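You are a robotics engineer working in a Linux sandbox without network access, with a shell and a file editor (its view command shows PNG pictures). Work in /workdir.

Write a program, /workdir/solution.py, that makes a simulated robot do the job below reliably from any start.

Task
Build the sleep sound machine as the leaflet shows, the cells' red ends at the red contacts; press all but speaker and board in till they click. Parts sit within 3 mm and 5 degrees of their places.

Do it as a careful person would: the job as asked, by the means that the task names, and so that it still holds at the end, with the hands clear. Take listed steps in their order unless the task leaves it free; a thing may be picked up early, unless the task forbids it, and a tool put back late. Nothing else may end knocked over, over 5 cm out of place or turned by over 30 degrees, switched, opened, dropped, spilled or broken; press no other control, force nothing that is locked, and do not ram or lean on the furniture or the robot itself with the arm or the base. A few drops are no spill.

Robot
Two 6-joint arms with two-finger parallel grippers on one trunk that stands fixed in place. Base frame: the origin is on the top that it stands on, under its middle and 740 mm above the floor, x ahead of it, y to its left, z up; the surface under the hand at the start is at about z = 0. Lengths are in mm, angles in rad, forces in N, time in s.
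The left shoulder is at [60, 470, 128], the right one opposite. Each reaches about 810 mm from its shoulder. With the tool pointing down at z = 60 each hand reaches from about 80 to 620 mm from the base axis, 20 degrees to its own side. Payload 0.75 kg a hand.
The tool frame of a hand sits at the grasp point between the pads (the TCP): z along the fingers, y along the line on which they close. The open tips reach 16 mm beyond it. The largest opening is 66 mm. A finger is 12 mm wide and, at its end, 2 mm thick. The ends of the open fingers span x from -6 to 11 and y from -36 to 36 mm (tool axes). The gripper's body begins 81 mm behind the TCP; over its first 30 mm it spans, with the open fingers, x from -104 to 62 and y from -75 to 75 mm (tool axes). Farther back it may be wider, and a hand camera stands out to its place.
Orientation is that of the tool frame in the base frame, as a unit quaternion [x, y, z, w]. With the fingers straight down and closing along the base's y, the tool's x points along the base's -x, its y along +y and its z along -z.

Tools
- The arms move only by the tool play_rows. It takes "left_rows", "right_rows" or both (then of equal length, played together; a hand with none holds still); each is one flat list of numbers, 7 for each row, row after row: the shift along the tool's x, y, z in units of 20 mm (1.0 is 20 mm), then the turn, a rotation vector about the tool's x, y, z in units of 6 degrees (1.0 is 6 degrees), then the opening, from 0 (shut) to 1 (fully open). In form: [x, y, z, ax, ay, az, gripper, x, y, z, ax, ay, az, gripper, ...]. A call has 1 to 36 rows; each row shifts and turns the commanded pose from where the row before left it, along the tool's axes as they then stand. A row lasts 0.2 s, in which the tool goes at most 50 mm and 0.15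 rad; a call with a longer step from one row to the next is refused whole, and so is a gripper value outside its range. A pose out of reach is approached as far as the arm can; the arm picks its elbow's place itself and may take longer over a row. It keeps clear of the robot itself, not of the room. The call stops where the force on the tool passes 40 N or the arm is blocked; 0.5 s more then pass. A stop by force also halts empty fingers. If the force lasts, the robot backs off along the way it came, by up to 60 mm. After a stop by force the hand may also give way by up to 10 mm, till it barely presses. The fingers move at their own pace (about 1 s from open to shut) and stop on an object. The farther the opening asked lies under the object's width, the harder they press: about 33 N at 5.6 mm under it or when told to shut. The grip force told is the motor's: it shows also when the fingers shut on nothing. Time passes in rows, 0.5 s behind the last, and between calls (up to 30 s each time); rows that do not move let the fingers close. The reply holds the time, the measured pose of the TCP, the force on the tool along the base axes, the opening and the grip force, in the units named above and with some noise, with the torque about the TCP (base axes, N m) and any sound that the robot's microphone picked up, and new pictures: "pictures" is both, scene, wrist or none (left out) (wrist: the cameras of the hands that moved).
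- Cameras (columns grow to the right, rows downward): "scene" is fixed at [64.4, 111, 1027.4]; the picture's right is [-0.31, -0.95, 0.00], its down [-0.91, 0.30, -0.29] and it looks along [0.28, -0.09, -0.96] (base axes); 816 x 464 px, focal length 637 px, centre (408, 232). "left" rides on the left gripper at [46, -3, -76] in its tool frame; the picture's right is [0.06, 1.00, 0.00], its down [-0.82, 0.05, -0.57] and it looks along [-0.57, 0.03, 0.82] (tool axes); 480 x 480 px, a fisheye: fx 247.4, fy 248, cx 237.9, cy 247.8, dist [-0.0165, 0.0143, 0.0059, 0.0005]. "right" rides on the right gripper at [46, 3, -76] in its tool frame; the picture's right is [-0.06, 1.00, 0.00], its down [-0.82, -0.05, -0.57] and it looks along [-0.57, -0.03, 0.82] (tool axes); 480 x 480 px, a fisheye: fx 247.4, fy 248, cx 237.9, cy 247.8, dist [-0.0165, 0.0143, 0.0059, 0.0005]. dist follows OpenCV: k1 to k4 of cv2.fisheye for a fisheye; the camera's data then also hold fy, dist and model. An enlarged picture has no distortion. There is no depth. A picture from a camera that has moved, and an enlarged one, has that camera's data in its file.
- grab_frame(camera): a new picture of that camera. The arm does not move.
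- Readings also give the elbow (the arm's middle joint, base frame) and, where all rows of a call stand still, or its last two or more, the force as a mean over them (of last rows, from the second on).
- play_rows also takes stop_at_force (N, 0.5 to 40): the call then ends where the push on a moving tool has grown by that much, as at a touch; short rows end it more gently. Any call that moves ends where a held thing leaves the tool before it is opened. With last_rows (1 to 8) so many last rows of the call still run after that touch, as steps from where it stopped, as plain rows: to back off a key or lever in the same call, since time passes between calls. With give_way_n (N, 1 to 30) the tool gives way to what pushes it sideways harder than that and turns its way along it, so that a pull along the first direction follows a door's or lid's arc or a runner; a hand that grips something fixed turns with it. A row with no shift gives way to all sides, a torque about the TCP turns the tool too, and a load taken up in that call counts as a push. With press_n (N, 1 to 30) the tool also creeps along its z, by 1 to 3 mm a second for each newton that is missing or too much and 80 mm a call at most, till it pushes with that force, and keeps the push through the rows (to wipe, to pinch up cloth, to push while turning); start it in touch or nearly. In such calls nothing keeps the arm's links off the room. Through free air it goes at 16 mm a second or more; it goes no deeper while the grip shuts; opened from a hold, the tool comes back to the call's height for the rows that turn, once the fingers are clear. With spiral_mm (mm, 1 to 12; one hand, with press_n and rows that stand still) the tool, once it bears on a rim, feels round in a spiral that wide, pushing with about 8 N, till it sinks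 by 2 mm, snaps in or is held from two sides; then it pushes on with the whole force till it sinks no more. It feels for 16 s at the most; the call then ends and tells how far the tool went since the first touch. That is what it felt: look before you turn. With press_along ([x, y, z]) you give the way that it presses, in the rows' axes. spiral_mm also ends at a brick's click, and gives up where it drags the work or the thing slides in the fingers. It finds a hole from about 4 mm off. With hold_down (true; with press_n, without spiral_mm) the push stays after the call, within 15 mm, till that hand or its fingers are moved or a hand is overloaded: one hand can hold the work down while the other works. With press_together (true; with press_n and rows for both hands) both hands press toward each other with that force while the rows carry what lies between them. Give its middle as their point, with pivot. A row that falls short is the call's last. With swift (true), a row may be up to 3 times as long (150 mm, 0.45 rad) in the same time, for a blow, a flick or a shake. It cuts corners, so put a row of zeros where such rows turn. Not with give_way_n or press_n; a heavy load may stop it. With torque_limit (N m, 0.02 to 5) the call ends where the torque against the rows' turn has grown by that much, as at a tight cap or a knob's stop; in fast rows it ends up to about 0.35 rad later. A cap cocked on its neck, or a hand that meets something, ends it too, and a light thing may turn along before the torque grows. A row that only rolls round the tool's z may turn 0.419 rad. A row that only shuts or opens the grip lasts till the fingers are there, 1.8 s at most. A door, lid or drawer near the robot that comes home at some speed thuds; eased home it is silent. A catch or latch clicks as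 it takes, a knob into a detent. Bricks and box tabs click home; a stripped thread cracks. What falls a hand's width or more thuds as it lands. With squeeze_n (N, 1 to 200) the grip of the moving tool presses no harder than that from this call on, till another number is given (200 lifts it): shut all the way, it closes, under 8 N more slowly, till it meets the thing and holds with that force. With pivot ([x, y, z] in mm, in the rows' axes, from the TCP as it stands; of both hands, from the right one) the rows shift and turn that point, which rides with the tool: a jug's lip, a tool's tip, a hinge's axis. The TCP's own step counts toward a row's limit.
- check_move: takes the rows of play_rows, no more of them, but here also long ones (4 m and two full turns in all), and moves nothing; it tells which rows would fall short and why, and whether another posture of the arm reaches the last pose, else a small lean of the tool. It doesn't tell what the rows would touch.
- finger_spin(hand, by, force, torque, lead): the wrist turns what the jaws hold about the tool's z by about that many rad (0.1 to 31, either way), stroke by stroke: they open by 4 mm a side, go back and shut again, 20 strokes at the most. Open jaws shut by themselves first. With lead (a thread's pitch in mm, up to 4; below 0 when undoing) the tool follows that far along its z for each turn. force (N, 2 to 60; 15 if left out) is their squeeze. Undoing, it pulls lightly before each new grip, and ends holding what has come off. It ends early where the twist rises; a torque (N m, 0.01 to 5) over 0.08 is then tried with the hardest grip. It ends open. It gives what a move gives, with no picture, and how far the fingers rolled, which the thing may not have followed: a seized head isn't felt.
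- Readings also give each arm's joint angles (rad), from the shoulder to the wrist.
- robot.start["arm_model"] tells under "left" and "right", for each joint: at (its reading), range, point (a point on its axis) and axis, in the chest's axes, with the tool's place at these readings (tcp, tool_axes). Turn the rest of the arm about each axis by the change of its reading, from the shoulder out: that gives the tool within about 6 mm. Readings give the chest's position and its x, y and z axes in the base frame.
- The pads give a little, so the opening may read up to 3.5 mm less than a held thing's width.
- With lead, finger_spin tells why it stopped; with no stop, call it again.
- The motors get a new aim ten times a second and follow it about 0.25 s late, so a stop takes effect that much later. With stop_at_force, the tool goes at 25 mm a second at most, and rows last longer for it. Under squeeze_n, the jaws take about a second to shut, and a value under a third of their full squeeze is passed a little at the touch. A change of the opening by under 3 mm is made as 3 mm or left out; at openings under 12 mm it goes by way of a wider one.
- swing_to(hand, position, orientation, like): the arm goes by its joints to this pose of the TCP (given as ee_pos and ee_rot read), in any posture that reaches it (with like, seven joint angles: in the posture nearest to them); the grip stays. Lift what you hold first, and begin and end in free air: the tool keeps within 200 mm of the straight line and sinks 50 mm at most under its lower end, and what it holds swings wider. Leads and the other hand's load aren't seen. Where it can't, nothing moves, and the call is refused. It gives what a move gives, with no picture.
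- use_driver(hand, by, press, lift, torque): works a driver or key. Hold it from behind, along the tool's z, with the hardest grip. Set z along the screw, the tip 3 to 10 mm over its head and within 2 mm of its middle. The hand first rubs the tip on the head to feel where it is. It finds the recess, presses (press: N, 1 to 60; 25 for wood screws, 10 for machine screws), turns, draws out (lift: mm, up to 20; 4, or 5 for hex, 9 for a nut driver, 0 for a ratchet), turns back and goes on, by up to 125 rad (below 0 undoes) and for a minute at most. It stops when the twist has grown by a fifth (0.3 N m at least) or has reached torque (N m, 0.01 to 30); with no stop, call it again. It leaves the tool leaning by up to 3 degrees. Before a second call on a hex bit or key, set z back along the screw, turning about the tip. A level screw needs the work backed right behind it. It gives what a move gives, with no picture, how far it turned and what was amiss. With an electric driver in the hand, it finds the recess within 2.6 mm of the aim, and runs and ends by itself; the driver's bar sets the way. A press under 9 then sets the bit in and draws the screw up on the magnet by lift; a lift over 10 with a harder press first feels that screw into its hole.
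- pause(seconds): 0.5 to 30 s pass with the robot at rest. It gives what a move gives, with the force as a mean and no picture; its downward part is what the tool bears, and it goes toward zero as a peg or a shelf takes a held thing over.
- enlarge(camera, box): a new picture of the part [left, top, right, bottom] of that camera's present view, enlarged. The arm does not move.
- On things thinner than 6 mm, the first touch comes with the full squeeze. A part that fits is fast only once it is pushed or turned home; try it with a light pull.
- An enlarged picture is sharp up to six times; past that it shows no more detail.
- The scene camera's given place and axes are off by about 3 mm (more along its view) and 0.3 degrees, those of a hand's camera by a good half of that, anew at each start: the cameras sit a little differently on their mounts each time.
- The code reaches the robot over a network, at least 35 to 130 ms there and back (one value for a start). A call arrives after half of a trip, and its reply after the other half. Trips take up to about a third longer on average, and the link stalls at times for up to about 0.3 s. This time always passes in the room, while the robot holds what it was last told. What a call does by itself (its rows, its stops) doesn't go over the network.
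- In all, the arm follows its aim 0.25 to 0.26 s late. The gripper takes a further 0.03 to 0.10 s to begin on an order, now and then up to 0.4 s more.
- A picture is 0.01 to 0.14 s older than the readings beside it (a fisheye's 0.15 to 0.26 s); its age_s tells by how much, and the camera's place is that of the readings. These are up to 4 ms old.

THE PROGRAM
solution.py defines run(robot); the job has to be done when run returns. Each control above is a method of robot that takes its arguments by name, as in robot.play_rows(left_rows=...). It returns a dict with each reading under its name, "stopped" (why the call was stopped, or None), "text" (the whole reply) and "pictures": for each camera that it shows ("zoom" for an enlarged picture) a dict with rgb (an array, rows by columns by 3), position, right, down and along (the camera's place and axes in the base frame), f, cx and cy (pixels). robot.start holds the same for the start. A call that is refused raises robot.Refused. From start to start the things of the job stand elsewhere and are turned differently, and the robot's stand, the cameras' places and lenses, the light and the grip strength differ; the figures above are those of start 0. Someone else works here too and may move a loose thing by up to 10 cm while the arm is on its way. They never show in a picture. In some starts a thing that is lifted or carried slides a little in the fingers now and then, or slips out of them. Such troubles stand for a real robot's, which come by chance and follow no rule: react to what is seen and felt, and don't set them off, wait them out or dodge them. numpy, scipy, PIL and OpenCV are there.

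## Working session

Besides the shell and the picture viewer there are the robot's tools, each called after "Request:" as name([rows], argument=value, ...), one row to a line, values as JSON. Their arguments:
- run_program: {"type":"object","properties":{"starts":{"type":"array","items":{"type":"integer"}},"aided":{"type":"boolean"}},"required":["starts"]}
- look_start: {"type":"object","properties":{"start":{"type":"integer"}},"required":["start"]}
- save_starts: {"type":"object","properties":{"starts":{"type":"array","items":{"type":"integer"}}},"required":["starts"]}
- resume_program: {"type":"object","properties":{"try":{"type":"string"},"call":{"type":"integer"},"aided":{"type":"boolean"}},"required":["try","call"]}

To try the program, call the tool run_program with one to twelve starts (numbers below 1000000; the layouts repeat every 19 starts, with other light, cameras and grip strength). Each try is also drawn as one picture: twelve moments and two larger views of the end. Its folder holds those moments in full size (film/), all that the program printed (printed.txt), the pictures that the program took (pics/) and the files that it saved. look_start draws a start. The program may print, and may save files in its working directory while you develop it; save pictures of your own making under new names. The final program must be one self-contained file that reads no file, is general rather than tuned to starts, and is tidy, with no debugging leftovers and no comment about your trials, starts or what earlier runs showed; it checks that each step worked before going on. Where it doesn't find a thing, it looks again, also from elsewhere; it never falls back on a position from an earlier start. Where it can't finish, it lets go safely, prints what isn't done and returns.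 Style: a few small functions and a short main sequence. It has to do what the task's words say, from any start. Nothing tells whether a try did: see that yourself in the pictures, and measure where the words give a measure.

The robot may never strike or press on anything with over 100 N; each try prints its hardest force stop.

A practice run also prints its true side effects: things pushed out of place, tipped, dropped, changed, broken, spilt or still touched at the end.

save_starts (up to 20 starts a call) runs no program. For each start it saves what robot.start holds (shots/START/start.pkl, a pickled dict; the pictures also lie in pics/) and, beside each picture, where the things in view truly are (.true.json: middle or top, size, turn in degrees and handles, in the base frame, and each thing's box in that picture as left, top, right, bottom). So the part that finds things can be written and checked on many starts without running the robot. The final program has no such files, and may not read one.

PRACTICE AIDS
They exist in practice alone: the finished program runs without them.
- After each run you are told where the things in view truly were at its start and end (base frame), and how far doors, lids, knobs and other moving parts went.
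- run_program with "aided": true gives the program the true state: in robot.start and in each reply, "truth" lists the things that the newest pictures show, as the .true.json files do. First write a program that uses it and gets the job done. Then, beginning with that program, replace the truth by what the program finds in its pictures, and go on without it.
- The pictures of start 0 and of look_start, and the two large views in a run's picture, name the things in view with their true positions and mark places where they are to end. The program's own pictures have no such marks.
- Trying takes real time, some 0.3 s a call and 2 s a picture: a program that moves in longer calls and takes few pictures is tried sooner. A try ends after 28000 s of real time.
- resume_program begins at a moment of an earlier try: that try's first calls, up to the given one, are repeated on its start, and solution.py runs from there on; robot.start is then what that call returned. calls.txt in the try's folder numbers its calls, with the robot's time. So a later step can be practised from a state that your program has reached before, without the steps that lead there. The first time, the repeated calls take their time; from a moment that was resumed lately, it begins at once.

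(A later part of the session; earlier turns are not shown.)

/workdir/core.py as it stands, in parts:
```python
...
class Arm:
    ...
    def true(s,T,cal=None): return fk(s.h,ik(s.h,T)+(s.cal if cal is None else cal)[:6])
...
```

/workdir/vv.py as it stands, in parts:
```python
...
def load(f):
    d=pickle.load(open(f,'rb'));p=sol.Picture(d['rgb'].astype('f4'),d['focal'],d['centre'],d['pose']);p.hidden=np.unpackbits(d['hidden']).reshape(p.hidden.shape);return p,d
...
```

```bash
cd /workdir; cat src/e_job.py
```

```text
# ---------------------------------------------------------------- finding the chassis and the parts

MIDDLE = [(295, 25), (295, 160), (295, -110), (400, 25), (200, 25)]
STATIONS = {'left': [(290, 270), (410, 330), (170, 300), (300, 120), (320, 440), (430, 150)],
            'right': [(290, -230), (130, -290), (410, -290), (300, -80), (300, -400), (-20, -260), (170, -150)]}
CALIBRATION_VIEWS = [(210, 60, 0, 15), (180, 130, -20, 10), (170, 70, 20, 35), (160, 0, -25, 10),
                     (170, -70, -10, 40), (160, -130, 15, 0), (150, -20, 20, 10), (160, 110, 10, -10)]
LIKELY_ERRORS = np.array([1e-5, .005, .005, .05, .05, .07, 1.5, 1.5, 3, .003, .003, .003])


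def on_table(point):
    return point[0] < 480 and np.hypot(*point[:2]) > 100


def beside_machine(arm, point):
    return on_table(point) and clearance(CHASSIS[:1], apply(inv(arm.chassis), [[*point[:2], 0]])).min() > 3


def search_machine(arm, parts, tilt=0):
    """Looks for the chassis where it was last seen, then all over the middle of the table."""
    for place in ([] if arm.chassis is None else [arm.chassis[:2, 3]]) + MIDDLE:
        for pose in locate(arm.look_around(place), arm.grey, machine(parts), place, 150, on_table, tilt):
            arm.chassis = levelled(pose)
            return
    raise Trouble('the chassis is not to be seen')


def explain_views(arm, views):
    """Sets the errors and the chassis' place that explain the views best. Tells whether they do so well."""
    floor = np.diag(np.square([.2, .2, .2, .002, .002, .001]))
    weights = [np.linalg.inv(np.linalg.cholesky(4 * np.linalg.inv(precision + 1e-3 * np.eye(6)) + floor))
               for *_, precision in views]

    def misfits(x):
        each = [weight @ to_vector(inv(at(*x[12:14], yaw=x[14])) @ arm.camera(reading, x) @ inv(picture.pose) @ pose)
                for (reading, picture, pose, _), weight in zip(views, weights)]
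        return np.concatenate(each + [x[:12] / LIKELY_ERRORS])

    best = least_squares(misfits, np.r_[arm.errors, arm.chassis[:2, 3], yaw_of(arm.chassis)],
                         x_scale=np.r_[LIKELY_ERRORS, 1, 1, .01], loss='soft_l1')
    arm.errors, arm.chassis = best.x[:12], at(*best.x[12:14], yaw=best.x[14])
    note('cal', best.x, np.sqrt((best.fun.reshape(-1, 6) ** 2).mean(1)))  # dev
    return (best.fun.reshape(-1, 6) ** 2).mean(1).max() < 10


def view_from_all_sides(arm, chassis):
    """Takes views of the bare chassis, and learns the arm's errors a little better from each."""
    views = []
    for view in CALIBRATION_VIEWS:
        arm.travel(viewpoint(arm.side, arm.chassis[:3, 3] + [0, 0, 12], *view), 90)
        picture = arm.look_at(chassis, arm.chassis, 25 if len(views) < 2 else 10)
        found = locate(picture, None, chassis, arm.chassis[:2, 3], 30, tilt=.06) if len(views) < 3 else []
        pose, match, precision = max((fit(picture, CHASSIS, pose, spread([1.5, 1.5, 2, .02, .02, .01]))
                                      for pose in found + [arm.chassis]), key=lambda result: result[1])
        if match > .5:
            views.append((arm.reading(), picture, pose, precision))
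            if not explain_views(arm, views):
                return []
    return views


def calibrate(arm, parts):
    """Learns the errors of an arm's joint readings and camera mount, and the table's colour."""
    for _ in range(4):
        arm.errors = np.zeros(12)
        search_machine(arm, parts, tilt=.07)
        views = []
        for reading, picture, _, _ in view_from_all_sides(arm, machine(parts)):
            picture.pose = arm.camera(reading, arm.errors)
            pose, match, precision = fit(picture, CHASSIS, arm.chassis, spread([1, 1, 1, .01, .01, .01]))
            views += [(reading, picture, pose, precision)] if match > .5 else []
            note('fit', picture, 'cal', CHASSIS, arm.chassis, pose, match)  # dev
        if len(views) >= 7 and explain_views(arm, views):
            arm.grey = np.median([chroma_around(picture, machine(parts), pose) for _, picture, pose, _ in views], 0)
            return
    raise Trouble(f'the views of the {arm.side} camera do not agree')


def survey(arm, parts, place):
    """Notes the parts that lie around a place."""
    picture = arm.look_around(place)
    for part in {p.name: p for p in parts if p.side == arm.side and not p.done}.values():
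        for pose in locate(picture, arm.grey, part, place, 150, lambda point: beside_machine(arm, point)):
            arm.loose = [seen for seen in arm.loose if apart(seen[1], pose) > 12] + [(part, pose)]
    note('survey', place, arm.loose)  # dev


def find(arm, part, parts):
    """Where such a part has been seen. If nowhere, it looks at the places that are left to search."""
    while not any(kind.name == part.name for kind, _ in arm.loose):
        if not arm.to_search:
            raise Trouble(f'no {part.name} is to be seen')
        survey(arm, parts, arm.to_search.pop(0))
    _, pose = arm.loose.pop([kind.name for kind, _ in arm.loose].index(part.name))
    arm.to_search.insert(0, pose[:2, 3])
    return pose


# ---------------------------------------------------------------- picking

SLACK = 11


@dataclass
class Hold:
    part: Part
    pads: np.ndarray           # the point between the pads that touches the part, in the tool frame
    in_hand: np.ndarray        # the part's pose in the tool frame
    width: float
    origin: np.ndarray = None  # the part's pose where it is taken up
    seat: np.ndarray = None    # and on the chassis, turned as suits the arm
    strain: float = 0          # how awkward the arm is at the seat


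def ways_to_hold(part):
    """Yields each grip, with the hand upright or leaning, and how much that counts against it."""
    for pitch in (0, -8, 8, -16, 16, -24, 24, -32, 32):
        for point, depth, closing, width in part.grips:
            pads = at(3.3, 0, TIP - depth + 5 * abs(np.sin(pitch * DEG)))
            for roll in (0, -8, 8) if part.shape is CELL else (0,):
                for flip in (0, 180) if part.period else (0,):
                    R = about(2, (closing + flip) * DEG) @ about(1, np.pi + pitch * DEG) @ about(0, roll * DEG)
                    yield .35 * abs(pitch) + .6 * abs(roll), Hold(part, pads, pads @ inv(frame(R, point)), width)


def best_turn(side, hold, pose, rise, obstacles):
    """The least awkward of the poses that look the same, and how awkward it is."""
    def cost(turned):
        T, opening = turned @ inv(hold.in_hand), min(hold.width + SLACK, OPEN)
        return (awkwardness(side, T, opening, obstacles) + awkwardness(side, at(z=rise) @ T, opening)
                + .01 * abs(joints(side, T)[5]))

    turns = [pose @ at(yaw=angle * DEG) for angle in range(0, 360, hold.part.period or 15)]
    return min(((cost(turned), turned) for turned in turns), key=lambda choice: choice[0])


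def plan_hold(arm, part, pose, parts, chassis):
    """The grip that best suits both the place where the part lies and its seat."""
    loose = [(p.shape, T @ p.axes) for p, T in arm.loose if apart(T, pose) < 160]
    built, best = [(machine(parts).shape, chassis)], (np.inf, None)
    for cost, hold in ways_to_hold(part):
        if cost < best[0]:
            to_take, hold.origin = best_turn(arm.side, hold, pose, 30, loose)
            hold.strain, seat = best_turn(arm.side, hold, chassis @ part.seat, part.hover + 25, built)
            hold.seat = inv(chassis) @ seat
            best = min(best, (cost + to_take + hold.strain, hold), key=lambda choice: choice[0])
    note('plan', part.name, best[0], best[1])  # dev
    return best[1]


def approach(arm, part, parts):
    """Brings the hand over such a part, makes sure that it is still there, and gives the grip for it."""
    while True:
        pose = find(arm, part, parts)
        hold, arm.opening = plan_hold(arm, part, pose, parts, arm.chassis), OPEN
        arm.travel(within_reach(arm.side, hold.origin @ inv(hold.in_hand) @ at(z=-75)))
        found = locate(arm.look_at(part, pose, 30), arm.grey, part, pose[:2, 3], 25, leeway=.2)
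        if found:
            return plan_hold(arm, part, min(found, key=lambda T: apart(T, pose)), parts, arm.chassis)
        arm.misses += 1
        if arm.misses > 8:
            raise Trouble(f'no {part.name} is where it seemed to be')


def check_grip(arm, hold):
    if not -4 < arm.width() - hold.width < 1.5:
        raise Trouble(f'the fingers are {arm.width()} mm apart on the {hold.part.name}')


def grasp(arm, hold):
    """Measures a part from close above and closes the fingers on it."""
    part, tool = hold.part, inv(hold.in_hand)
    arm.opening = min(hold.width + SLACK, OPEN)
    hover = 8 + apply(part.axes, corners(part.shape))[:, 2].max() - apply(tool, [0, 0, TIP])[2]
    arm.travel(hold.origin @ at(z=hover + 14) @ tool, 85)
    sigmas = [1, 1, .2 + 12 * part.tilt, part.tilt / 3, part.tilt / 3, .03 if part.period else 1e-3]
    pose, match = measure(arm.look_at(part, hold.origin, 6), part, hold.origin, sigmas)
    if match < .3:
        raise Trouble(f'the {part.name} is no longer under the hand')
    arm.settle(pose @ at(z=hover) @ tool, pose[:3, 2], (.8, .5))
    arm.descend(pose @ at(z=hover) @ tool, pose[:3, 2], hover)
    note('grasp', arm.pose()[:3, 3] - (pose @ tool)[:3, 3])  # dev
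    centred = hold.in_hand[1, 3]
    hold.origin, hold.in_hand = pose, inv(arm.pose()) @ pose
    hold.in_hand[1, 3] = centred
    arm.set_opening(0)
    note('width', arm.width())  # dev
    check_grip(arm, hold)
    arm.hold = hold


def measure_in_hand(arm, sigmas):
    hold, tool = arm.hold, arm.pose()
    check_grip(arm, hold)
    pose = tool @ hold.in_hand
    pose, match = measure(arm.look_at(hold.part, pose, 8), hold.part, pose, sigmas, inv(hold.in_hand) @ hold.pads)
    note('held', to_vector(inv(hold.pads) @ inv(tool) @ pose @ inv(hold.in_hand) @ hold.pads), match)  # dev
    hold.in_hand = inv(tool) @ pose


def lift(arm):
    arm.move(arm.hold.origin @ at(z=40) @ inv(arm.hold.in_hand), 5)
    measure_in_hand(arm, [1, .5, .6, .008, .01, .02])


def release(arm):
    arm.set_opening(arm.width() + SLACK)
    arm.hold = None
    arm.move(at(z=48) @ arm.pose(), 4)


def let_go(arm):
    """Puts back what the hand still holds, or notes where it was lost, and rises."""
    if arm.hold and arm.width() > 3:
        T = arm.hold.origin @ inv(arm.hold.in_hand)
        arm.travel(at(z=45) @ T)
        arm.descend(at(z=25) @ T, UP, 25)
        arm.bear(T, 3)
    elif arm.hold:
        arm.to_search.insert(0, arm.pose()[:2, 3])
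    release(arm)


# ---------------------------------------------------------------- fitting

NUDGES = [(0, 0), (0, 0), (1, 0), (-1, 0), (0, 1), (0, -1), (1.5, 1.5), (-1.5, -1.5), (1.5, -1.5), (-1.5, 1.5)]


def view_past_load(arm, T, shape):
    """A tool pose near T from which much of the machine shows beside the part in the hand."""
    hold, points, choices = arm.hold, apply(arm.chassis, corners(shape)), []
    picture = arm.cover_hand(Picture(np.zeros((200, 200, 3)), 85, (100, 100), camera_mount(arm.side)), np.eye(4))
    picture.hide(hold.part.shape, hold.in_hand @ hold.part.axes)
    for x in (0, -35, -70):
        for y in (0, -40, 40, -80, 80):
            view = within_reach(arm.side, at(*T[:2, :3] @ [x, y, 0]) @ T)
            shown = picture.shows(picture.pixels(inv(view), points)).mean()
            choices.append((.3 * np.hypot(x, y) + awkwardness(arm.side, view, OPEN) - 100 * min(shown, .7), x, y, view))
    return min(choices)[3]


def measure_machine(arm, parts):
    """Measures where the chassis now stands. Gives the picture, or None if it is not about where it was."""
    whole = machine(parts)
    picture = arm.look_at(whole, arm.chassis, 10)
    if arm.hold:
        picture.hide(arm.hold.part.shape, arm.pose() @ arm.hold.in_hand @ arm.hold.part.axes)
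    pose, _ = measure(picture, whole, arm.chassis, [3, 3, .4, .003, .003, .04])
    pose, match = measure(picture, whole, levelled(pose), [.7, .7, .4, .003, .003, .01])
    if match > .45:
        arm.chassis = pose
        return picture


def line_up(arm, parts):
    """Measures part and machine anew and hovers over the seat. Gives the tool's pose with the part home."""
    hold = arm.hold
    for _ in range(3):
        above = at(z=hold.part.hover + 32) @ arm.chassis @ hold.seat @ inv(hold.in_hand)
        arm.travel(view_past_load(arm, above, machine(parts).shape))
        measure_in_hand(arm, [.7, .3, .5, .008, .015, .01])
        if measure_machine(arm, parts):
            home = arm.chassis @ hold.seat @ inv(hold.in_hand)
            arm.settle(at(z=hold.part.hover) @ home, UP)
            return home
        search_machine(arm, parts)
    raise Trouble('the chassis does not show clearly')


def press(arm, T, least, most, clicks):
    """Pushes down at T ever harder: with `least` newtons, and on up to `most` till there is a new click."""
    for force in range(4, most + 1, 4):
        if not arm.bear(T, force) or (force >= least and arm.clicks > clicks):
            break
    arm.bear(T, 1)


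def insert(arm, parts, clicks):
    """Lowers the held part into its seat, trying a little to each side if it stands on a rim."""
    part = arm.hold.part
    for k, nudge in enumerate(NUDGES):
        if k % 2 == 0:
            home = line_up(arm, parts)
        T = at(*nudge) @ home
        arm.descend(at(z=part.hover) @ T, UP, part.hover + 1)
        note('push', 0, arm, home)  # dev
        if arm.pose()[2, 3] - T[2, 3] > part.proud:
            arm.bear(T, 8)
        if arm.pose()[2, 3] - T[2, 3] < part.proud:
            return press(arm, T, 16, (24 if part.presses else 48) if part.clicks else 4, clicks)
        arm.move(at(z=part.hover + 15) @ T)
    raise Trouble(f'the {part.name} does not go into its seat')


def press_with_fingertips(arm, part, point, parts, clicks):
    spot, built = apply(arm.chassis @ part.seat, point), [(machine(parts).shape, at(z=-4) @ arm.chassis)]
    poses = [(abs(pitch), frame(about(2, yaw * DEG) @ about(1, np.pi + pitch * DEG), spot)
              @ at(-3.3 + 5 * np.sign(pitch), 0, -TIP)) for pitch in (0, -8, 8, -16, 16, -24, 24) for yaw in range(0, 360, 15)]
    T = min(poses, key=lambda p: p[0] + awkwardness(arm.side, p[1], 0, built) + abs(joints(arm.side, p[1])[5]))[1]
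    arm.opening = 0
    arm.travel(at(z=45) @ T, 100)
    arm.settle(at(z=12) @ T, UP, (.7,))
    arm.descend(at(z=12) @ T, UP, 12)
    press(arm, T, 20, 48, clicks)
    arm.move(at(z=35) @ T)


def inspect(arm, part, parts):
    """Looks at a part that has been let go in its seat."""
    for _ in range(2):
        arm.travel(viewpoint(arm.side, arm.chassis[:3, 3] + [0, 0, 25], 160, 60, 0, 15), 100)
        arm.set_opening(OPEN)
        picture = measure_machine(arm, parts)
        if picture:
            seat = arm.chassis @ part.seat
            pose, match = measure(picture, part, seat, [1.5, 1.5, 2, .03, .03, .03 if part.period else 1e-3])
            note('seated', part.name, to_vector(inv(seat) @ pose), match)  # dev
            return
        search_machine(arm, parts)
    raise Trouble('the chassis does not show clearly')


def bring_closer(arms, hold, parts):
    """The other hand slides the machine toward the one that cannot reach a seat."""
    arm, (helper,) = arms[hold.part.side], [a for a in arms.values() if a.side != hold.part.side]
    way = (shoulder(arm.side) - arm.chassis[:3, 3])[:2]
    for distance in range(10, 160, 10):
        shift = at(*way * distance / np.linalg.norm(way))
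        if plan_hold(arm, hold.part, hold.origin, parts, shift @ arm.chassis).strain < 25:
            break
    arm.park()
    search_machine(helper, parts)
    grasp(helper, plan_hold(helper, machine(parts), helper.chassis, parts, helper.chassis))
    T = shift @ helper.aim()
    helper.move(T, 2)
    helper.bear(T, 3)
    release(helper)
    helper.park()
    search_machine(arm, parts)


def mount(arms, part, parts):
    """Fits one part. Whatever goes wrong, it lets go, looks again and begins anew."""
    arm = arms[part.side]
    arm.to_search, arm.misses = list(STATIONS[arm.side]), 0
    for _ in range(6):
        try:
            hold, clicks = approach(arm, part, parts), arm.clicks
            if hold.strain > 60:
                bring_closer(arms, hold, parts)
                continue
            grasp(arm, hold)
            lift(arm)
            insert(arm, parts, clicks)
            release(arm)
            part.done = True
            inspect(arm, part, parts)
            for point in part.presses:
                press_with_fingertips(arm, part, point, parts, clicks)
            if part.presses:
                inspect(arm, part, parts)
            if part.clicks and arm.clicks == clicks:
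                print('NO CLICK')
            return
        except Trouble as why:
            print(f'{part.name}: {why}')
            part.done = False
            let_go(arm)
    raise Trouble(f'the {part.name} could not be fitted')


def run(robot):
    parts, arms = parts_in_order(), {side: Arm(robot, side) for side in SIDES}
    arms['left'].park()
    calibrate(arms['right'], parts)
    arms['right'].park()
    calibrate(arms['left'], parts)
    build(arms, parts)


def build(arms, parts):
    for part in parts:
        if part.done:
            continue
        note('state', arms, parts)  # dev
        if part.shape is COVER:
            arms['left'].park()
            search_machine(arms['right'], parts)
        mount(arms, part, parts)
    arms['right'].park()
```

```bash
cd /workdir; cat src/c_vision.py; cat mk.py devrun.py st.py lg.sh
```

```text
# ---------------------------------------------------------------- pictures

class Picture:
    """A pinhole picture with the camera's pose; `hidden` marks what the hand or its load covers."""

    def __init__(self, rgb, focal, centre, pose):
        self.rgb, self.focal, self.centre, self.pose = rgb, focal, np.array(centre) - .5, pose
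        self.hidden = np.zeros(rgb.shape[:2], np.uint8)
        smooth = cv2.blur(rgb, (1, 7))
        self.grain = max(.5, np.median(np.linalg.norm(smooth[:, 2:] - smooth[:, :-2], axis=2)))

    def pixels(self, T, points):
        P = apply(inv(self.pose) @ T, points)
        return self.centre + self.focal * P[..., :2] / np.maximum(P[..., 2:], 1)

    def shows(self, pixels):
        inside = ((pixels > 4) & (pixels < np.array(self.rgb.shape[1::-1]) - 5)).all(-1)
        return inside & (sample(self.hidden, pixels)[..., 0] == 0)

    def fill(self, image, T, points, value):
        hull = cv2.convexHull((np.clip(self.pixels(T, points), -5e3, 5e3) * 16).round().astype(np.int32))
        cv2.fillConvexPoly(image, hull, value, shift=4)

    def paint(self, shape, T):
        """Draws a shape from back to front. Gives the layer in each pixel, and the solids in the layers' order."""
        eye, layers = (inv(T) @ self.pose)[:3, 3], np.zeros_like(self.hidden)
        order = np.lexsort((-np.linalg.norm(shape[:, :2] - eye[:2], axis=1), shape[:, 6] > shape[:, 5],
                            np.round(shape[:, 5] * np.sign(eye[2] - shape[:, 5].mean()))))
        for layer, s in enumerate(shape[order], 1):
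            rings = [np.c_[(outline(s) - inset * AROUND)[::4], np.full(45, z)]
                     for z, inset in ((s[5], 0), (s[6] - s[8], 0), (s[6], s[8]))]
            self.fill(layers, T, np.vstack(rings), layer)
        return layers, order

    def hide(self, shape, T):
        self.hidden |= cv2.dilate(self.paint(shape, T)[0], np.ones((7, 7), np.uint8))

    def from_above(self, centre, half, scale):
        """The square around `centre` as the camera would see it if it looked straight down."""
        steps, eye = (np.arange(int(2 * half * scale)) + .5) / scale - half, self.pose[:3, 3]
        x, y = np.meshgrid(steps, -steps)
        pixels = self.pixels(at(*centre), np.dstack([x, y, 0 * x]))
        smooth = cv2.GaussianBlur(self.rgb, (0, 0), .45 * self.focal / np.linalg.norm(eye - centre) / scale)
        top = Picture(sample(smooth, pixels), scale * (eye - centre)[2], scale * (half + (eye - centre)[:2] * [1, -1]),
                      frame(about(0, np.pi), eye))
        top.hidden[~self.shows(pixels)] = 1
        return top


def sample(image, pixels):
    where = pixels.reshape(len(pixels), -1, 2).astype(np.float32)
    values = cv2.remap(image, where, None, cv2.INTER_LINEAR, borderMode=cv2.BORDER_REPLICATE)
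    return values.reshape(pixels.shape[:-1] + (-1,))


def fisheye_pixels(lens, P):
    off = np.hypot(P[..., :1], P[..., 1:2]) + 1e-9
    angle = np.arctan2(off, P[..., 2:])
    bent = angle * np.polyval([*lens['dist'][::-1], 1], angle**2)
    return np.array([lens['cx'], lens['cy']]) - .5 + bent * P[..., :2] / off * [lens['f'], lens['fy']]


# ---------------------------------------------------------------- measuring by edges

def rim_samples(solid, step):
    """Evenly spaced points on a solid's outline, each with its outward normal."""
    half, radius, rows = solid[2:4] - solid[4], solid[4], []
    on_arc = max(int(np.ceil(radius * np.pi / 2 / step)), 3 * (half.max() < .01))
    for k, corner in enumerate(half * [(1, 1), (-1, 1), (-1, -1), (1, -1)]):
        angles = ((np.arange(on_arc) + .5) / max(on_arc, 1) + k) * np.pi / 2
        rows += [[*corner, np.cos(a), np.sin(a)] for a in angles]
        length, (nx, ny) = 2 * half[k % 2], [(0, 1), (-1, 0), (0, -1), (1, 0)][k]
        count = round(length / step)
        rows += [[*corner + np.array([-ny, nx]) * length * (i + .5) / count, nx, ny] for i in range(count)]
    rows = np.array(rows).reshape(-1, 4)
    return solid[:2] + rows[:, :2] + radius * rows[:, 2:], rows[:, 2:]


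def solid_edges(solid, eye, step):
    """Points on the edges of a solid that face the eye, each followed by the edge's direction."""
    bottom, top, _, bevel, rounded = solid[5:]
    P, normal = rim_samples(solid, step)
    side = ((eye[:2] - P) * normal).sum(1)
    wall, lid, slope = side > 0, eye[2] > top, side + bevel + eye[2] - top > 0
    shows = np.not_equal if rounded else np.logical_or
    rims = [(top, bevel, shows(slope if bevel else wall, lid))]
    rims += [(bottom, 0, wall | (eye[2] < bottom))] * int(top > bottom)
    rims += [(top - bevel, 0, shows(wall, slope))] * int(bevel > 0)
    rows = [np.c_[P - inset * normal, 0 * side + z, -normal[:, 1], normal[:, 0], 0 * side][seen]
            for z, inset, seen in rims]
    ring, count = outline(solid), int((top - bevel - bottom) / step)
    facing = ((ring - eye[:2]) * AROUND).sum(1)
    for p in ring[facing * np.roll(facing, 1) < 0]:
        rows += [[*p, bottom + (top - bevel - bottom) * (i + .5) / count, 0, 0, 1] for i in range(count)]
    return np.vstack(rows)


def visible_edges(picture, shape, T, step):
    """The edge points that the picture should show: on the shape, as pixels, their normals and contrast."""
    edges = [solid_edges(s, (inv(T) @ picture.pose)[:3, 3], step) for s in shape]
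    owner, edges = np.repeat(np.arange(len(shape)), [len(e) for e in edges]), np.vstack(edges)
    pixels = picture.pixels(T, edges[:, :3])
    normals = (picture.pixels(T, edges[:, :3] + .1 * edges[:, 3:]) - pixels)[:, ::-1] * [1, -1]
    normals /= np.linalg.norm(normals, axis=1, keepdims=True) + 1e-9
    layers, order = picture.paint(shape, T)
    beside = [np.clip(pixels + d * normals, 0, len(layers) - 1).round().astype(int) for d in (1.6, -1.6)]
    outer, inner = [layers[p[:, 1], p[:, 0]] for p in beside]
    keep = picture.shows(pixels) & (np.maximum(outer, inner) <= np.argsort(order)[owner] + 1)
    contrast = CONTRAST[np.r_[PLAIN, shape[order, 7]].astype(int)]
    return edges[keep, :3], pixels[keep], normals[keep], (contrast[outer] - contrast[inner])[keep]


def steps_across(picture, pixels, normals, contrast, reach):
    """The six clearest steps in colour along each normal: how far off they lie, and how much they count."""
    offsets, along = np.arange(-reach - 1.5, reach + 1.6, .5), normals[:, ::-1] * [-1, 1]
    grid = (pixels[:, None, None] + offsets[:, None, None] * normals[:, None, None]
            + np.arange(-3, 3.1, 1.5)[:, None] * along[:, None, None])
    profile = sample(picture.rgb, grid).mean(2)
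    jump = np.linalg.norm(profile[:, 4:] - profile[:, :-4], axis=2)
    before, here, after = jump[:, :-2], jump[:, 1:-1], jump[:, 2:]
    change, sure = np.log((profile[:, 5:-1] + 8) / (profile[:, 1:-5] + 8)), np.linalg.norm(contrast, axis=1)[:, None]
    agrees = (change * contrast[:, None]).sum(2) / (np.linalg.norm(change, axis=2) * sure + 1e-9)
    size = here * np.where(sure > 0, np.clip(2.5 * agrees, 0, 1), 1) / picture.grain
    weight = ((here >= after) & (here > before)) * size**2 / (size**2 + 16) * (1 + np.minimum(size / 60, .5))
    where = offsets[3:-3] + .25 * np.clip((before - after) / np.minimum(before - 2 * here + after, -1e-9), -1, 1)
    best = np.argsort(-weight, axis=1)[:, :6]
    return np.take_along_axis(where, best, 1), np.take_along_axis(weight, best, 1)


def best_change(J, where, weight, prior, so_far, guesses, widths):
    """Improves many guessed changes of pose at once, and keeps the one that puts most edges on steps."""
    cell, rows = max(np.abs(where).max() + 3, 6) / 60, np.arange(len(J))
    JJ = (J[:, :, None] * J[:, None]).reshape(len(J), -1)
    for width in widths:
        pull = weight[:, None] * np.exp(-.5 * ((np.arange(-60, 61)[:, None] * cell - where[:, None]) / width) ** 2)
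        strength, nearest = pull.max(2) / (2 * width**2), np.take_along_axis(where, pull.argmax(2), 1)
        for _ in range(3):
            k = np.clip(np.round(guesses @ J.T / cell).astype(int) + 60, 0, 120)
            W = strength[rows, k]
            goal = (W * nearest[rows, k]) @ J - prior @ so_far
            guesses = np.linalg.solve((W @ JJ).reshape(-1, 6, 6) + prior, goal[..., None])[..., 0]
        hits = (weight * np.exp(-.5 * (((guesses @ J.T)[..., None] - where) / width) ** 2)).max(2)
        ranks = np.argsort((((guesses + so_far) @ prior) * (guesses + so_far)).sum(1) - hits.sum(1))
        guesses = guesses[ranks[:max(1, len(ranks) // 2)]]
    return guesses[0], hits[ranks[0]].mean(), (W[ranks[0]] @ JJ).reshape(6, 6)


def fit(picture, shape, start, doubt):
    """Lays a shape's edges on the picture's, near `start`. Gives the pose, the match and its precision."""
    T, step = start, max(.5, np.ptp(corners(shape), axis=0).max() / 90)
    guesses = np.random.default_rng(0).multivariate_normal(np.zeros(6), doubt, 160) * (np.arange(160) > 0)[:, None]
    for widths in (None, (1.5, .8), (.8, .6)):
        points, pixels, normals, contrast = visible_edges(picture, shape, T, step)
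        if len(points) < 25:
            return start, 0, np.zeros((6, 6))
        J = np.transpose([((picture.pixels(T @ to_pose(e), points) - pixels) * normals).sum(1) / 1e-4
                          for e in np.eye(6) * 1e-4])
        reach = 4 if widths else int(np.clip(2.5 * np.percentile((guesses @ J.T).std(0), 80), 5, 30))
        change, match, precision = best_change(
            J, *steps_across(picture, pixels, normals, contrast, reach), np.linalg.inv(doubt),
            to_vector(inv(start) @ T), guesses, widths or (reach / 5 + 1, reach / 12 + 1, 1.2, .8))
        T, guesses = T @ to_pose(change), np.zeros((1, 6))
    return T, match, precision


def measure(picture, part, pose, sigmas, about_frame=np.eye(4), along_sight=0):
    """A part's pose and how well it matches, given a guess and how far that may be off."""
    start = pose @ part.axes
    sight = (inv(start) @ picture.pose)[:3, 3]
    sight = np.r_[sight / np.linalg.norm(sight) * along_sight, 0, 0, 0]
    T, match, _ = fit(picture, part.shape, start, spread(sigmas, inv(part.axes) @ about_frame) + np.outer(sight, sight))
    note('fit', picture, part.name, part.shape, start, T, match)  # dev
    return T @ inv(part.axes), match


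# ---------------------------------------------------------------- finding by colour

def chroma(rgb):
    return np.log((rgb[..., ::2] + 4) / (rgb[..., 1:2] + 4))


def chroma_around(picture, part, pose):
    low, high = [f(apply(part.axes, corners(part.shape)), 0) for f in (np.min, np.max)]
    ring = outline(np.array(block(0, 0, *(high - low)[:2] / 2 + 6, 0, 0, PLAIN, 6)))
    pixels = picture.pixels(pose, np.c_[ring, np.full(len(ring), -part.rests_at)])
    shown = picture.shows(pixels)
    return np.median(chroma(sample(picture.rgb, pixels))[shown if shown.any() else ~shown], 0)


def likeness(rgb, grey, colour, size):
    """How much each pixel looks like a colour; dark is what is darker than its surroundings."""
    if colour == DARK:
        light = np.log(rgb.mean(2) + 4)
        return np.minimum((cv2.morphologyEx(light, cv2.MORPH_CLOSE, np.ones((int(size) | 1,) * 2)) - light) / .7, 2)
    (a, b, least), hue = HUES[colour], chroma(rgb) - grey
    along, across = hue @ [a, b], np.abs(hue @ [-b, a])
    return np.clip(1.5 * np.minimum(along / least, 2 - across / (.3 * np.abs(along) + .03)) - 1, 0, 1)


def colour_matches(picture, grey, part, centre, half, yaws, allowed):
    """Up to three level poses within `half` of `centre` at which the part's coloured outline fits."""
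    extent = apply(part.axes, corners(part.shape))
    width, length = np.sort(np.ptp(extent, axis=0)[:2])
    scale, band = min(1.2, 24 / width), cv2.getStructuringElement(cv2.MORPH_ELLIPSE, (9, 9))
    top = picture.from_above(centre + [0, 0, (extent[:, 2].min() + extent[:, 2].max()) / 2], half + length / 2, scale)
    size, shown = (fft.next_fast_len(len(top.rgb) + int(length * scale)),) * 2, 1. - top.hidden
    maps = [fft.rfft2(likeness(top.rgb, grey, colour, 2 * width * scale) * shown, size) for colour in part.colours]
    shown, steps = fft.rfft2(shown, size), fft.fftfreq(size[0], scale / size[0])
    shifts = np.dstack(np.meshgrid(steps, -steps, 0.))

    def mean_under(mask, spectrum):
        kernel = np.conj(fft.rfft2(mask.astype(np.float32), size))
        return fft.irfft2(spectrum * kernel, size) / np.maximum(fft.irfft2(shown * kernel, size), .6 * mask.sum() + 1)

    def scores(T, within):
        layers, order = top.paint(part.shape, T @ part.axes)
        masks = [(np.r_[PLAIN, part.shape[order, 7]][layers] == colour).astype(np.uint8) for colour in part.colours]
        contrast = [mean_under(m - cv2.erode(m, band), f) - mean_under(cv2.dilate(m, band) - m, f)
                    for m, f in zip(masks, maps)]
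        return np.mean(contrast, 0) * (np.abs(shifts).max(2) <= within)

    found, rough = [], np.max([scores(at(*centre, yaw), half) for yaw in yaws], 0)
    while len(found) < 3 and rough.max() > .25:
        shift = shifts[np.unravel_index(rough.argmax(), size)]
        rough[np.linalg.norm(shifts - shift, axis=2) < .7 * length] = 0
        if allowed(centre + shift):
            fine = np.array([scores(at(*centre + shift, yaw), 12) for yaw in yaws])
            k, row, column = np.unravel_index(fine.argmax(), fine.shape)
            found.append((fine.max(), at(*centre + shift + shifts[row, column], yaws[k])))
    return found


def locate(picture, grey, part, centre, half, allowed=lambda p: True, tilt=0, leeway=0):
    """The places near `centre` where the picture shows such a part lying, best first."""
    tilt, on_tray, found = max(tilt, part.tilt), 4 * (part.side is not None), []
    yaws = np.arange(0, part.period or 1, 10) * DEG
    centre = np.r_[centre[:2], on_tray + part.rests_at]
    for colour_match, pose in colour_matches(picture, grey, part, centre, half, yaws, allowed):
        if on_tray and (chroma_around(picture, part, pose) - grey) @ HUES[BLUE][:2] < .07:
            sight = pose[:3, 3] - picture.pose[:3, 3]
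            pose = at(*sight * on_tray / -sight[2]) @ pose
        sigmas, depth, tries = np.array([2, 2, .3, tilt, tilt, .07 if part.period else 1e-3]), 100 * tilt, []
        for flip in (0, np.pi)[:1 + (part.period == 360 and len(part.colours) == 1)]:
            first, _ = measure(picture, part, pose @ at(yaw=flip), sigmas, along_sight=depth)
            tries.append(measure(picture, part, first, sigmas / 3, along_sight=depth / 3))
        pose, edge_match = max(tries, key=lambda t: t[1])
        note('match', part.name, colour_match, edge_match, pose)  # dev
        if colour_match + edge_match > part.least_match - leeway and all(apart(pose, T) > 10 for _, T in found):
            found.append((colour_match + edge_match, pose))
    return [pose for _, pose in sorted(found, key=lambda f: -f[0])]


"""python3 mk.py dev [resume.pkl] [patchfile] | final"""
import sys,glob
src=''.join(open(f).read() for f in sorted(glob.glob('/workdir/src/*.py')));open('/workdir/sol.py','w').write(src);compile(src,'sol.py','exec')
if sys.argv[1]=='final': open('/workdir/solution.py','w').write(''.join(l for l in src.splitlines(True) if not l.rstrip().endswith('# dev')))
else:
    res=sys.argv[2] if len(sys.argv)>2 and sys.argv[2]!='-' else None;patch=open(sys.argv[3]).read() if len(sys.argv)>3 else 'patch=None'
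    open('/workdir/solution.py','w').write("import sys;sys.path.insert(0,'/workdir')\nimport devrun\n%s\nSRC=%r\ndef run(robot): devrun.main(robot,SRC,%r,patch)\n"%(patch,src,res and '/workdir/'+res))
"""dev wrapper: logs, pickles state"""
import sys,pickle,os,time,traceback,numpy as np,cv2,importlib
sys.path.insert(0,'/workdir')
np.set_printoptions(suppress=True,precision=2,linewidth=220)
K=np.array([1,1,1,57.3,57.3,57.3])
class Proxy:
    def __init__(s,robot): s._r=robot;s.start=robot.start;s.Refused=robot.Refused;s.n=0;s.truth=robot.start.get('truth');s.last=robot.start
    def __getattr__(s,k):
        f=getattr(s._r,k)
        def g(**a):
            r=f(**a);s.n+=1;s.last=r if 'time' in r else s.last
            if r.get('pictures'): s.truth=r.get('truth')
            x=[l for l in r['text'].split('\n') if not l.startswith(('left_','right_','chest','time','stops so far','left joints','right joints')) and k!='enlarge']
            if x: print('   [%d]'%s.n,' | '.join(x)[:400])
            return r
        return g
def setup(sol,robot):
    sys.stdout=open('log.txt','w',buffering=1);P=Proxy(robot);pics=[];os.makedirs('dev',exist_ok=True)
    def note(kind,*a):
        if kind=='look':
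            arm,pic=a;pic.id=P.n;pic.meta=dict(side=arm.side,truth=P.truth,reading=arm.reading(),errors=arm.errors,width=arm.width(),grey=arm.grey,fits=[],chassis=arm.chassis)
        elif kind=='fit':
            pic,name,S,T0,T,m=a
            if not hasattr(pic,'meta'): return
            pic.meta['fits'].append((name,S,T0,T,m,pic.pose))
            pickle.dump(dict(pic.meta,rgb=np.clip(pic.rgb+.5,0,255).astype('uint8'),focal=pic.focal,centre=pic.centre+.5,pose=pic.pose,hidden=np.packbits(pic.hidden>0)),open('dev/%04d.pkl'%pic.id,'wb'))
            if sys._getframe(2).f_code.co_name!='locate': print('  fit %d %s %.2f'%(pic.id,name,m),sol.to_vector(sol.inv(T0)@T)*K)
        elif kind=='match': print('  match %d %s %.2f+%.2f'%(P.n,*a[:3]),a[3][:3,3].round(1),'%.0f'%(sol.yaw_of(a[3])*57.3))
        elif kind=='cal':
            x,r=a
            if sys._getframe(2).f_code.co_name=='calibrate': print('cal',x[1:6]*57.3,x[6:9],x[9:12]*57.3,x[12:14],'%.1f'%(x[14]*57.3),'rms',r)
        elif kind=='survey': print('  survey',a[0],[(p.name,*T[:2,3].round().astype(int).tolist()) for p,T in a[1]])
        elif kind=='plan': print('  plan %s %.1f'%a[:2],'axis',a[2].in_hand[2,:3],'w',a[2].width)
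        elif kind=='push':
            F,arm,T=a;h=arm.hold
            if h and h.seat is None: h=None
            d=sol.to_vector(sol.inv(arm.chassis@h.part.seat)@arm.pose()@h.in_hand@sol.inv(h.seat)@h.part.seat)*K if h else (arm.pose()-T)[:3,3]
            print('  push',F,d,'F',np.array(arm.reply[arm.side+'_ft_force']),arm.width())
        elif kind in('held',): print('  held',a[0]*K,'%.2f'%a[1])
        elif kind=='seated': print('SEATED',a[0],a[1]*K,'%.2f'%a[2]);print('TRUTH',[(t['name'][-7:],t['centre'],t['yaw'],t['tilt'],t['foot_top_z']) for t in P.truth or [] if 'chassis' in t['name'] or a[0] in t['name'].split()[-1]])
        elif kind=='state':
            arms,parts=a;i=sum(p.done for p in parts);print('=====',i,'call',P.n,'t %.0f'%P.last.get('time',0))
            pickle.dump(({h:{k:(v if k!='loose' else [(parts.index(p),T) for p,T in v]) for k,v in arm.__dict__.items() if k not in('robot','reply','hold')} for h,arm in arms.items()},[p.done for p in parts],P.n),open('state%d.pkl'%i,'wb'))
        else: print('  ',kind,*a)
    sol.note=note;return P
def restore(sol,P,file):
    A,done,P.n=pickle.load(open(file,'rb'));parts=sol.parts_in_order();arms={}
    for p,d in zip(parts,done): p.done=d
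    for h,d in A.items():
        a=arms[h]=sol.Arm.__new__(sol.Arm);a.lag=np.zeros(6);a.__dict__.update(d,robot=P,reply=P.start,hold=None,loose=[(parts[i],T) for i,T in d['loose']])
    return arms,parts
def main(robot,source,resume=None,patch=None):
    import types
    sol=types.ModuleType('sol');sys.modules['sol']=sol;exec(compile(source,'sol.py','exec'),sol.__dict__);P=setup(sol,robot)
    if patch: patch(sol)
    try:
        if resume: sol.build(*restore(sol,P,resume))
        else: sol.run(P)
    except Exception: traceback.print_exc(file=sys.stdout)
    print('END t %.0f calls %d'%(P.last.get('time',0),P.n))
"""compact status of runs"""
import sys,glob,re
for d in sorted(sum([glob.glob('/workdir/runs/%s*'%a) for a in sys.argv[1:]],[])):
    L=open(d+'/log.txt').read();print('##',d.split('/')[-1],L.strip().split('\n')[-1])
    for sec in L.split('===== ')[1:]:
        ls=sec.split('\n');head=ls[0].split();o=[];held=True
        for i,l in enumerate(ls):
            m=re.match(r'  push (\d+) \[(.*?)\] F \[(.*?)\]',l)
            if m:
                v=[float(x) for x in m[2].split()];snap='snap' in ls[i-1] or 'click' in ls[i-1]
                if m[1]=='0': o.append('(%.1f,%.1f|%.1f)'%tuple(v[:3]))
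                if snap: o.append('SNAP%s@%s/%.0f'%('h' if len(v)==6 else 'f',m[1],float(m[3].split()[2])))
                if m[1]=='1' and len(v)==6: o.append('z%.1f'%v[2])
            elif l.startswith('SEATED'): v=[float(x) for x in re.search(r'\[(.*?)\]',l)[1].split()];o.append('S[%.1f %.1f %.1f t%.0f m%s]'%(*v[:3],(v[3]**2+v[4]**2)**.5,l.split()[-1]))
            elif l.startswith('  held'):
                v=[float(x) for x in re.search(r'\[(.*?)\]',l)[1].split()]
                if max(map(abs,v[:3]))>1.6 or max(map(abs,v[3:]))>2.5 or float(l.split()[-1])<.5: o.append(l.strip())
            elif re.match(r'   \[\d+\]',l) and not l.endswith(('heard: snap','heard: click')): o.append(l.strip()[:150])
            elif re.match(r'[a-zA-Z]',l) and not l.startswith(('TRUTH','END','cal ')) and i: o.append('!!'+l[:120])
        print(' ',head[0],'c'+head[2],*o)
#!/bin/bash
for d in /workdir/runs/$1*; do echo "## $d"; sed -n "/===== ${2:-0} /,\$p" $d/log.txt | grep -v "${3:-settle\|plan\|match\|  fit}" | cut -c1-190; done
```

```bash
cd /workdir; sed -i "s/'left joints','right joints')/'left joints','right joints','head pan')/" devrun.py; sed -i "s/elif re.match(r'   \\\\\[\\\\d+\\\\\]',l) and not/elif re.match(r'   \\\\[\\\\d+\\\\]',l) and 'head pan' not in l and not/" st.py; grep -n "head pan" st.py devrun.py; python3 - <<'E'
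import json,glob
t=json.load(open(glob.glob('shots/0/pics/*scene.true.json')[0]))
print(json.dumps(t,indent=0)[:200])
for x in (t if isinstance(t,list) else t['things']): print(x)
E
```

```text
st.py:18:            elif re.match(r'   \[\d+\]',l) and 'head pan' not in l and not l.endswith(('heard: snap','heard: click')): o.append(l.strip()[:150])
devrun.py:13:            x=[l for l in r['text'].split('\n') if not l.startswith(('left_','right_','chest','time','stops so far','left joints','right joints','head pan')) and k!='enlarge']
{
"time_s": 0.0,
"things": [
{
"name": "sound machine chassis",
"centre": [
357.0,
25.0,
17.0
],
"size": [
160.0,
58.0,
34.0
],
"yaw": 17.0,
"tilt": 0,
"foot_top_z": [
0.0,
34.0
],
"box": [
367,
209,

{'name': 'sound machine chassis', 'centre': [357.0, 25.0, 17.0], 'size': [160.0, 58.0, 34.0], 'yaw': 17.0, 'tilt': 0, 'foot_top_z': [0.0, 34.0], 'box': [367, 209, 442, 287]}
{'name': 'small speaker', 'centre': [273.0, 222.0, 19.0], 'size': [45.0, 45.0, 30.0], 'yaw': -89.0, 'tilt': 0, 'foot_top_z': [4.0, 34.0], 'box': [286, 308, 315, 337]}
{'name': 'circuit board', 'centre': [371.0, 354.0, 25.0], 'size': [92.0, 46.0, 28.0], 'yaw': 169.0, 'tilt': 13, 'foot_top_z': [4.0, 47.0], 'box': [194, 262, 223, 315]}
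{'name': 'lithium cell', 'centre': [248.0, 327.0, 11.0], 'size': [50.0, 14.0, 14.0], 'yaw': -89.0, 'tilt': 0, 'foot_top_z': [4.0, 18.0], 'box': [226, 351, 259, 369]}
{'name': 'lithium cell', 'centre': [293.0, 328.0, 11.0], 'size': [50.0, 14.0, 14.0], 'yaw': 91.0, 'tilt': 0, 'foot_top_z': [4.0, 18.0], 'box': [239, 324, 252, 336]}
{'name': 'sound machine cover', 'centre': [389.0, -260.0, 25.0], 'size': [160.0, 58.0, 41.0], 'yaw': -96.0, 'tilt': 0, 'foot_top_z': [4.0, 45.0], 'box': [504, 160, 594, 198]}
{'name': 'speaker grille', 'centre': [292.0, -195.0, 12.0], 'size': [47.0, 47.0, 15.0], 'yaw': -96.0, 'tilt': 0, 'foot_top_z': [4.0, 19.0], 'box': [525, 220, 554, 248]}
{'name': 'sound cartridge', 'centre': [318.0, -313.0, 23.0], 'size': [26.0, 9.0, 37.0], 'yaw': -96.0, 'tilt': 0, 'foot_top_z': [5.0, 42.0], 'box': [590, 190, 611, 204]}
{'name': 'power button', 'centre': [316.0, -258.0, 11.0], 'size': [14.0, 14.0, 13.0], 'yaw': -96.0, 'tilt': 0, 'foot_top_z': [4.0, 17.0], 'box': [563, 206, 573, 216]}
{'name': 'control knob', 'centre': [267.0, -248.0, 12.0], 'size': [22.0, 22.0, 16.0], 'yaw': -96.0, 'tilt': 0, 'foot_top_z': [4.0, 20.0], 'box': [566, 231, 582, 246]}
{'name': 'control knob', 'centre': [166.0, -340.0, 8.0], 'size': [22.0, 22.0, 16.0], 'yaw': -150.0, 'tilt': 0, 'foot_top_z': [0.0, 16.0], 'box': [641, 271, 657, 286]}
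{'name': 'cover tray', 'centre': [332.0, -254.0, 6.0], 'size': [220.0, 220.0, 12.0], 'yaw': -96.0, 'tilt': 0, 'foot_top_z': [0.0, 12.0], 'box': [490, 159, 643, 278]}
{'name': 'cell tray', 'centre': [319.0, 276.0, 7.0], 'size': [220.0, 220.0, 14.0], 'yaw': -89.0, 'tilt': 0, 'foot_top_z': [0.0, 14.0], 'box': [182, 242, 347, 395]}
{'name': 'leaflet', 'centre': [584.0, 38.0, 133.0], 'size': [420.0, 193.0, 265.0], 'yaw': -95.0, 'tilt': 0, 'foot_top_z': [0.0, 265.0], 'box': [186, 0, 483, 201]}
```

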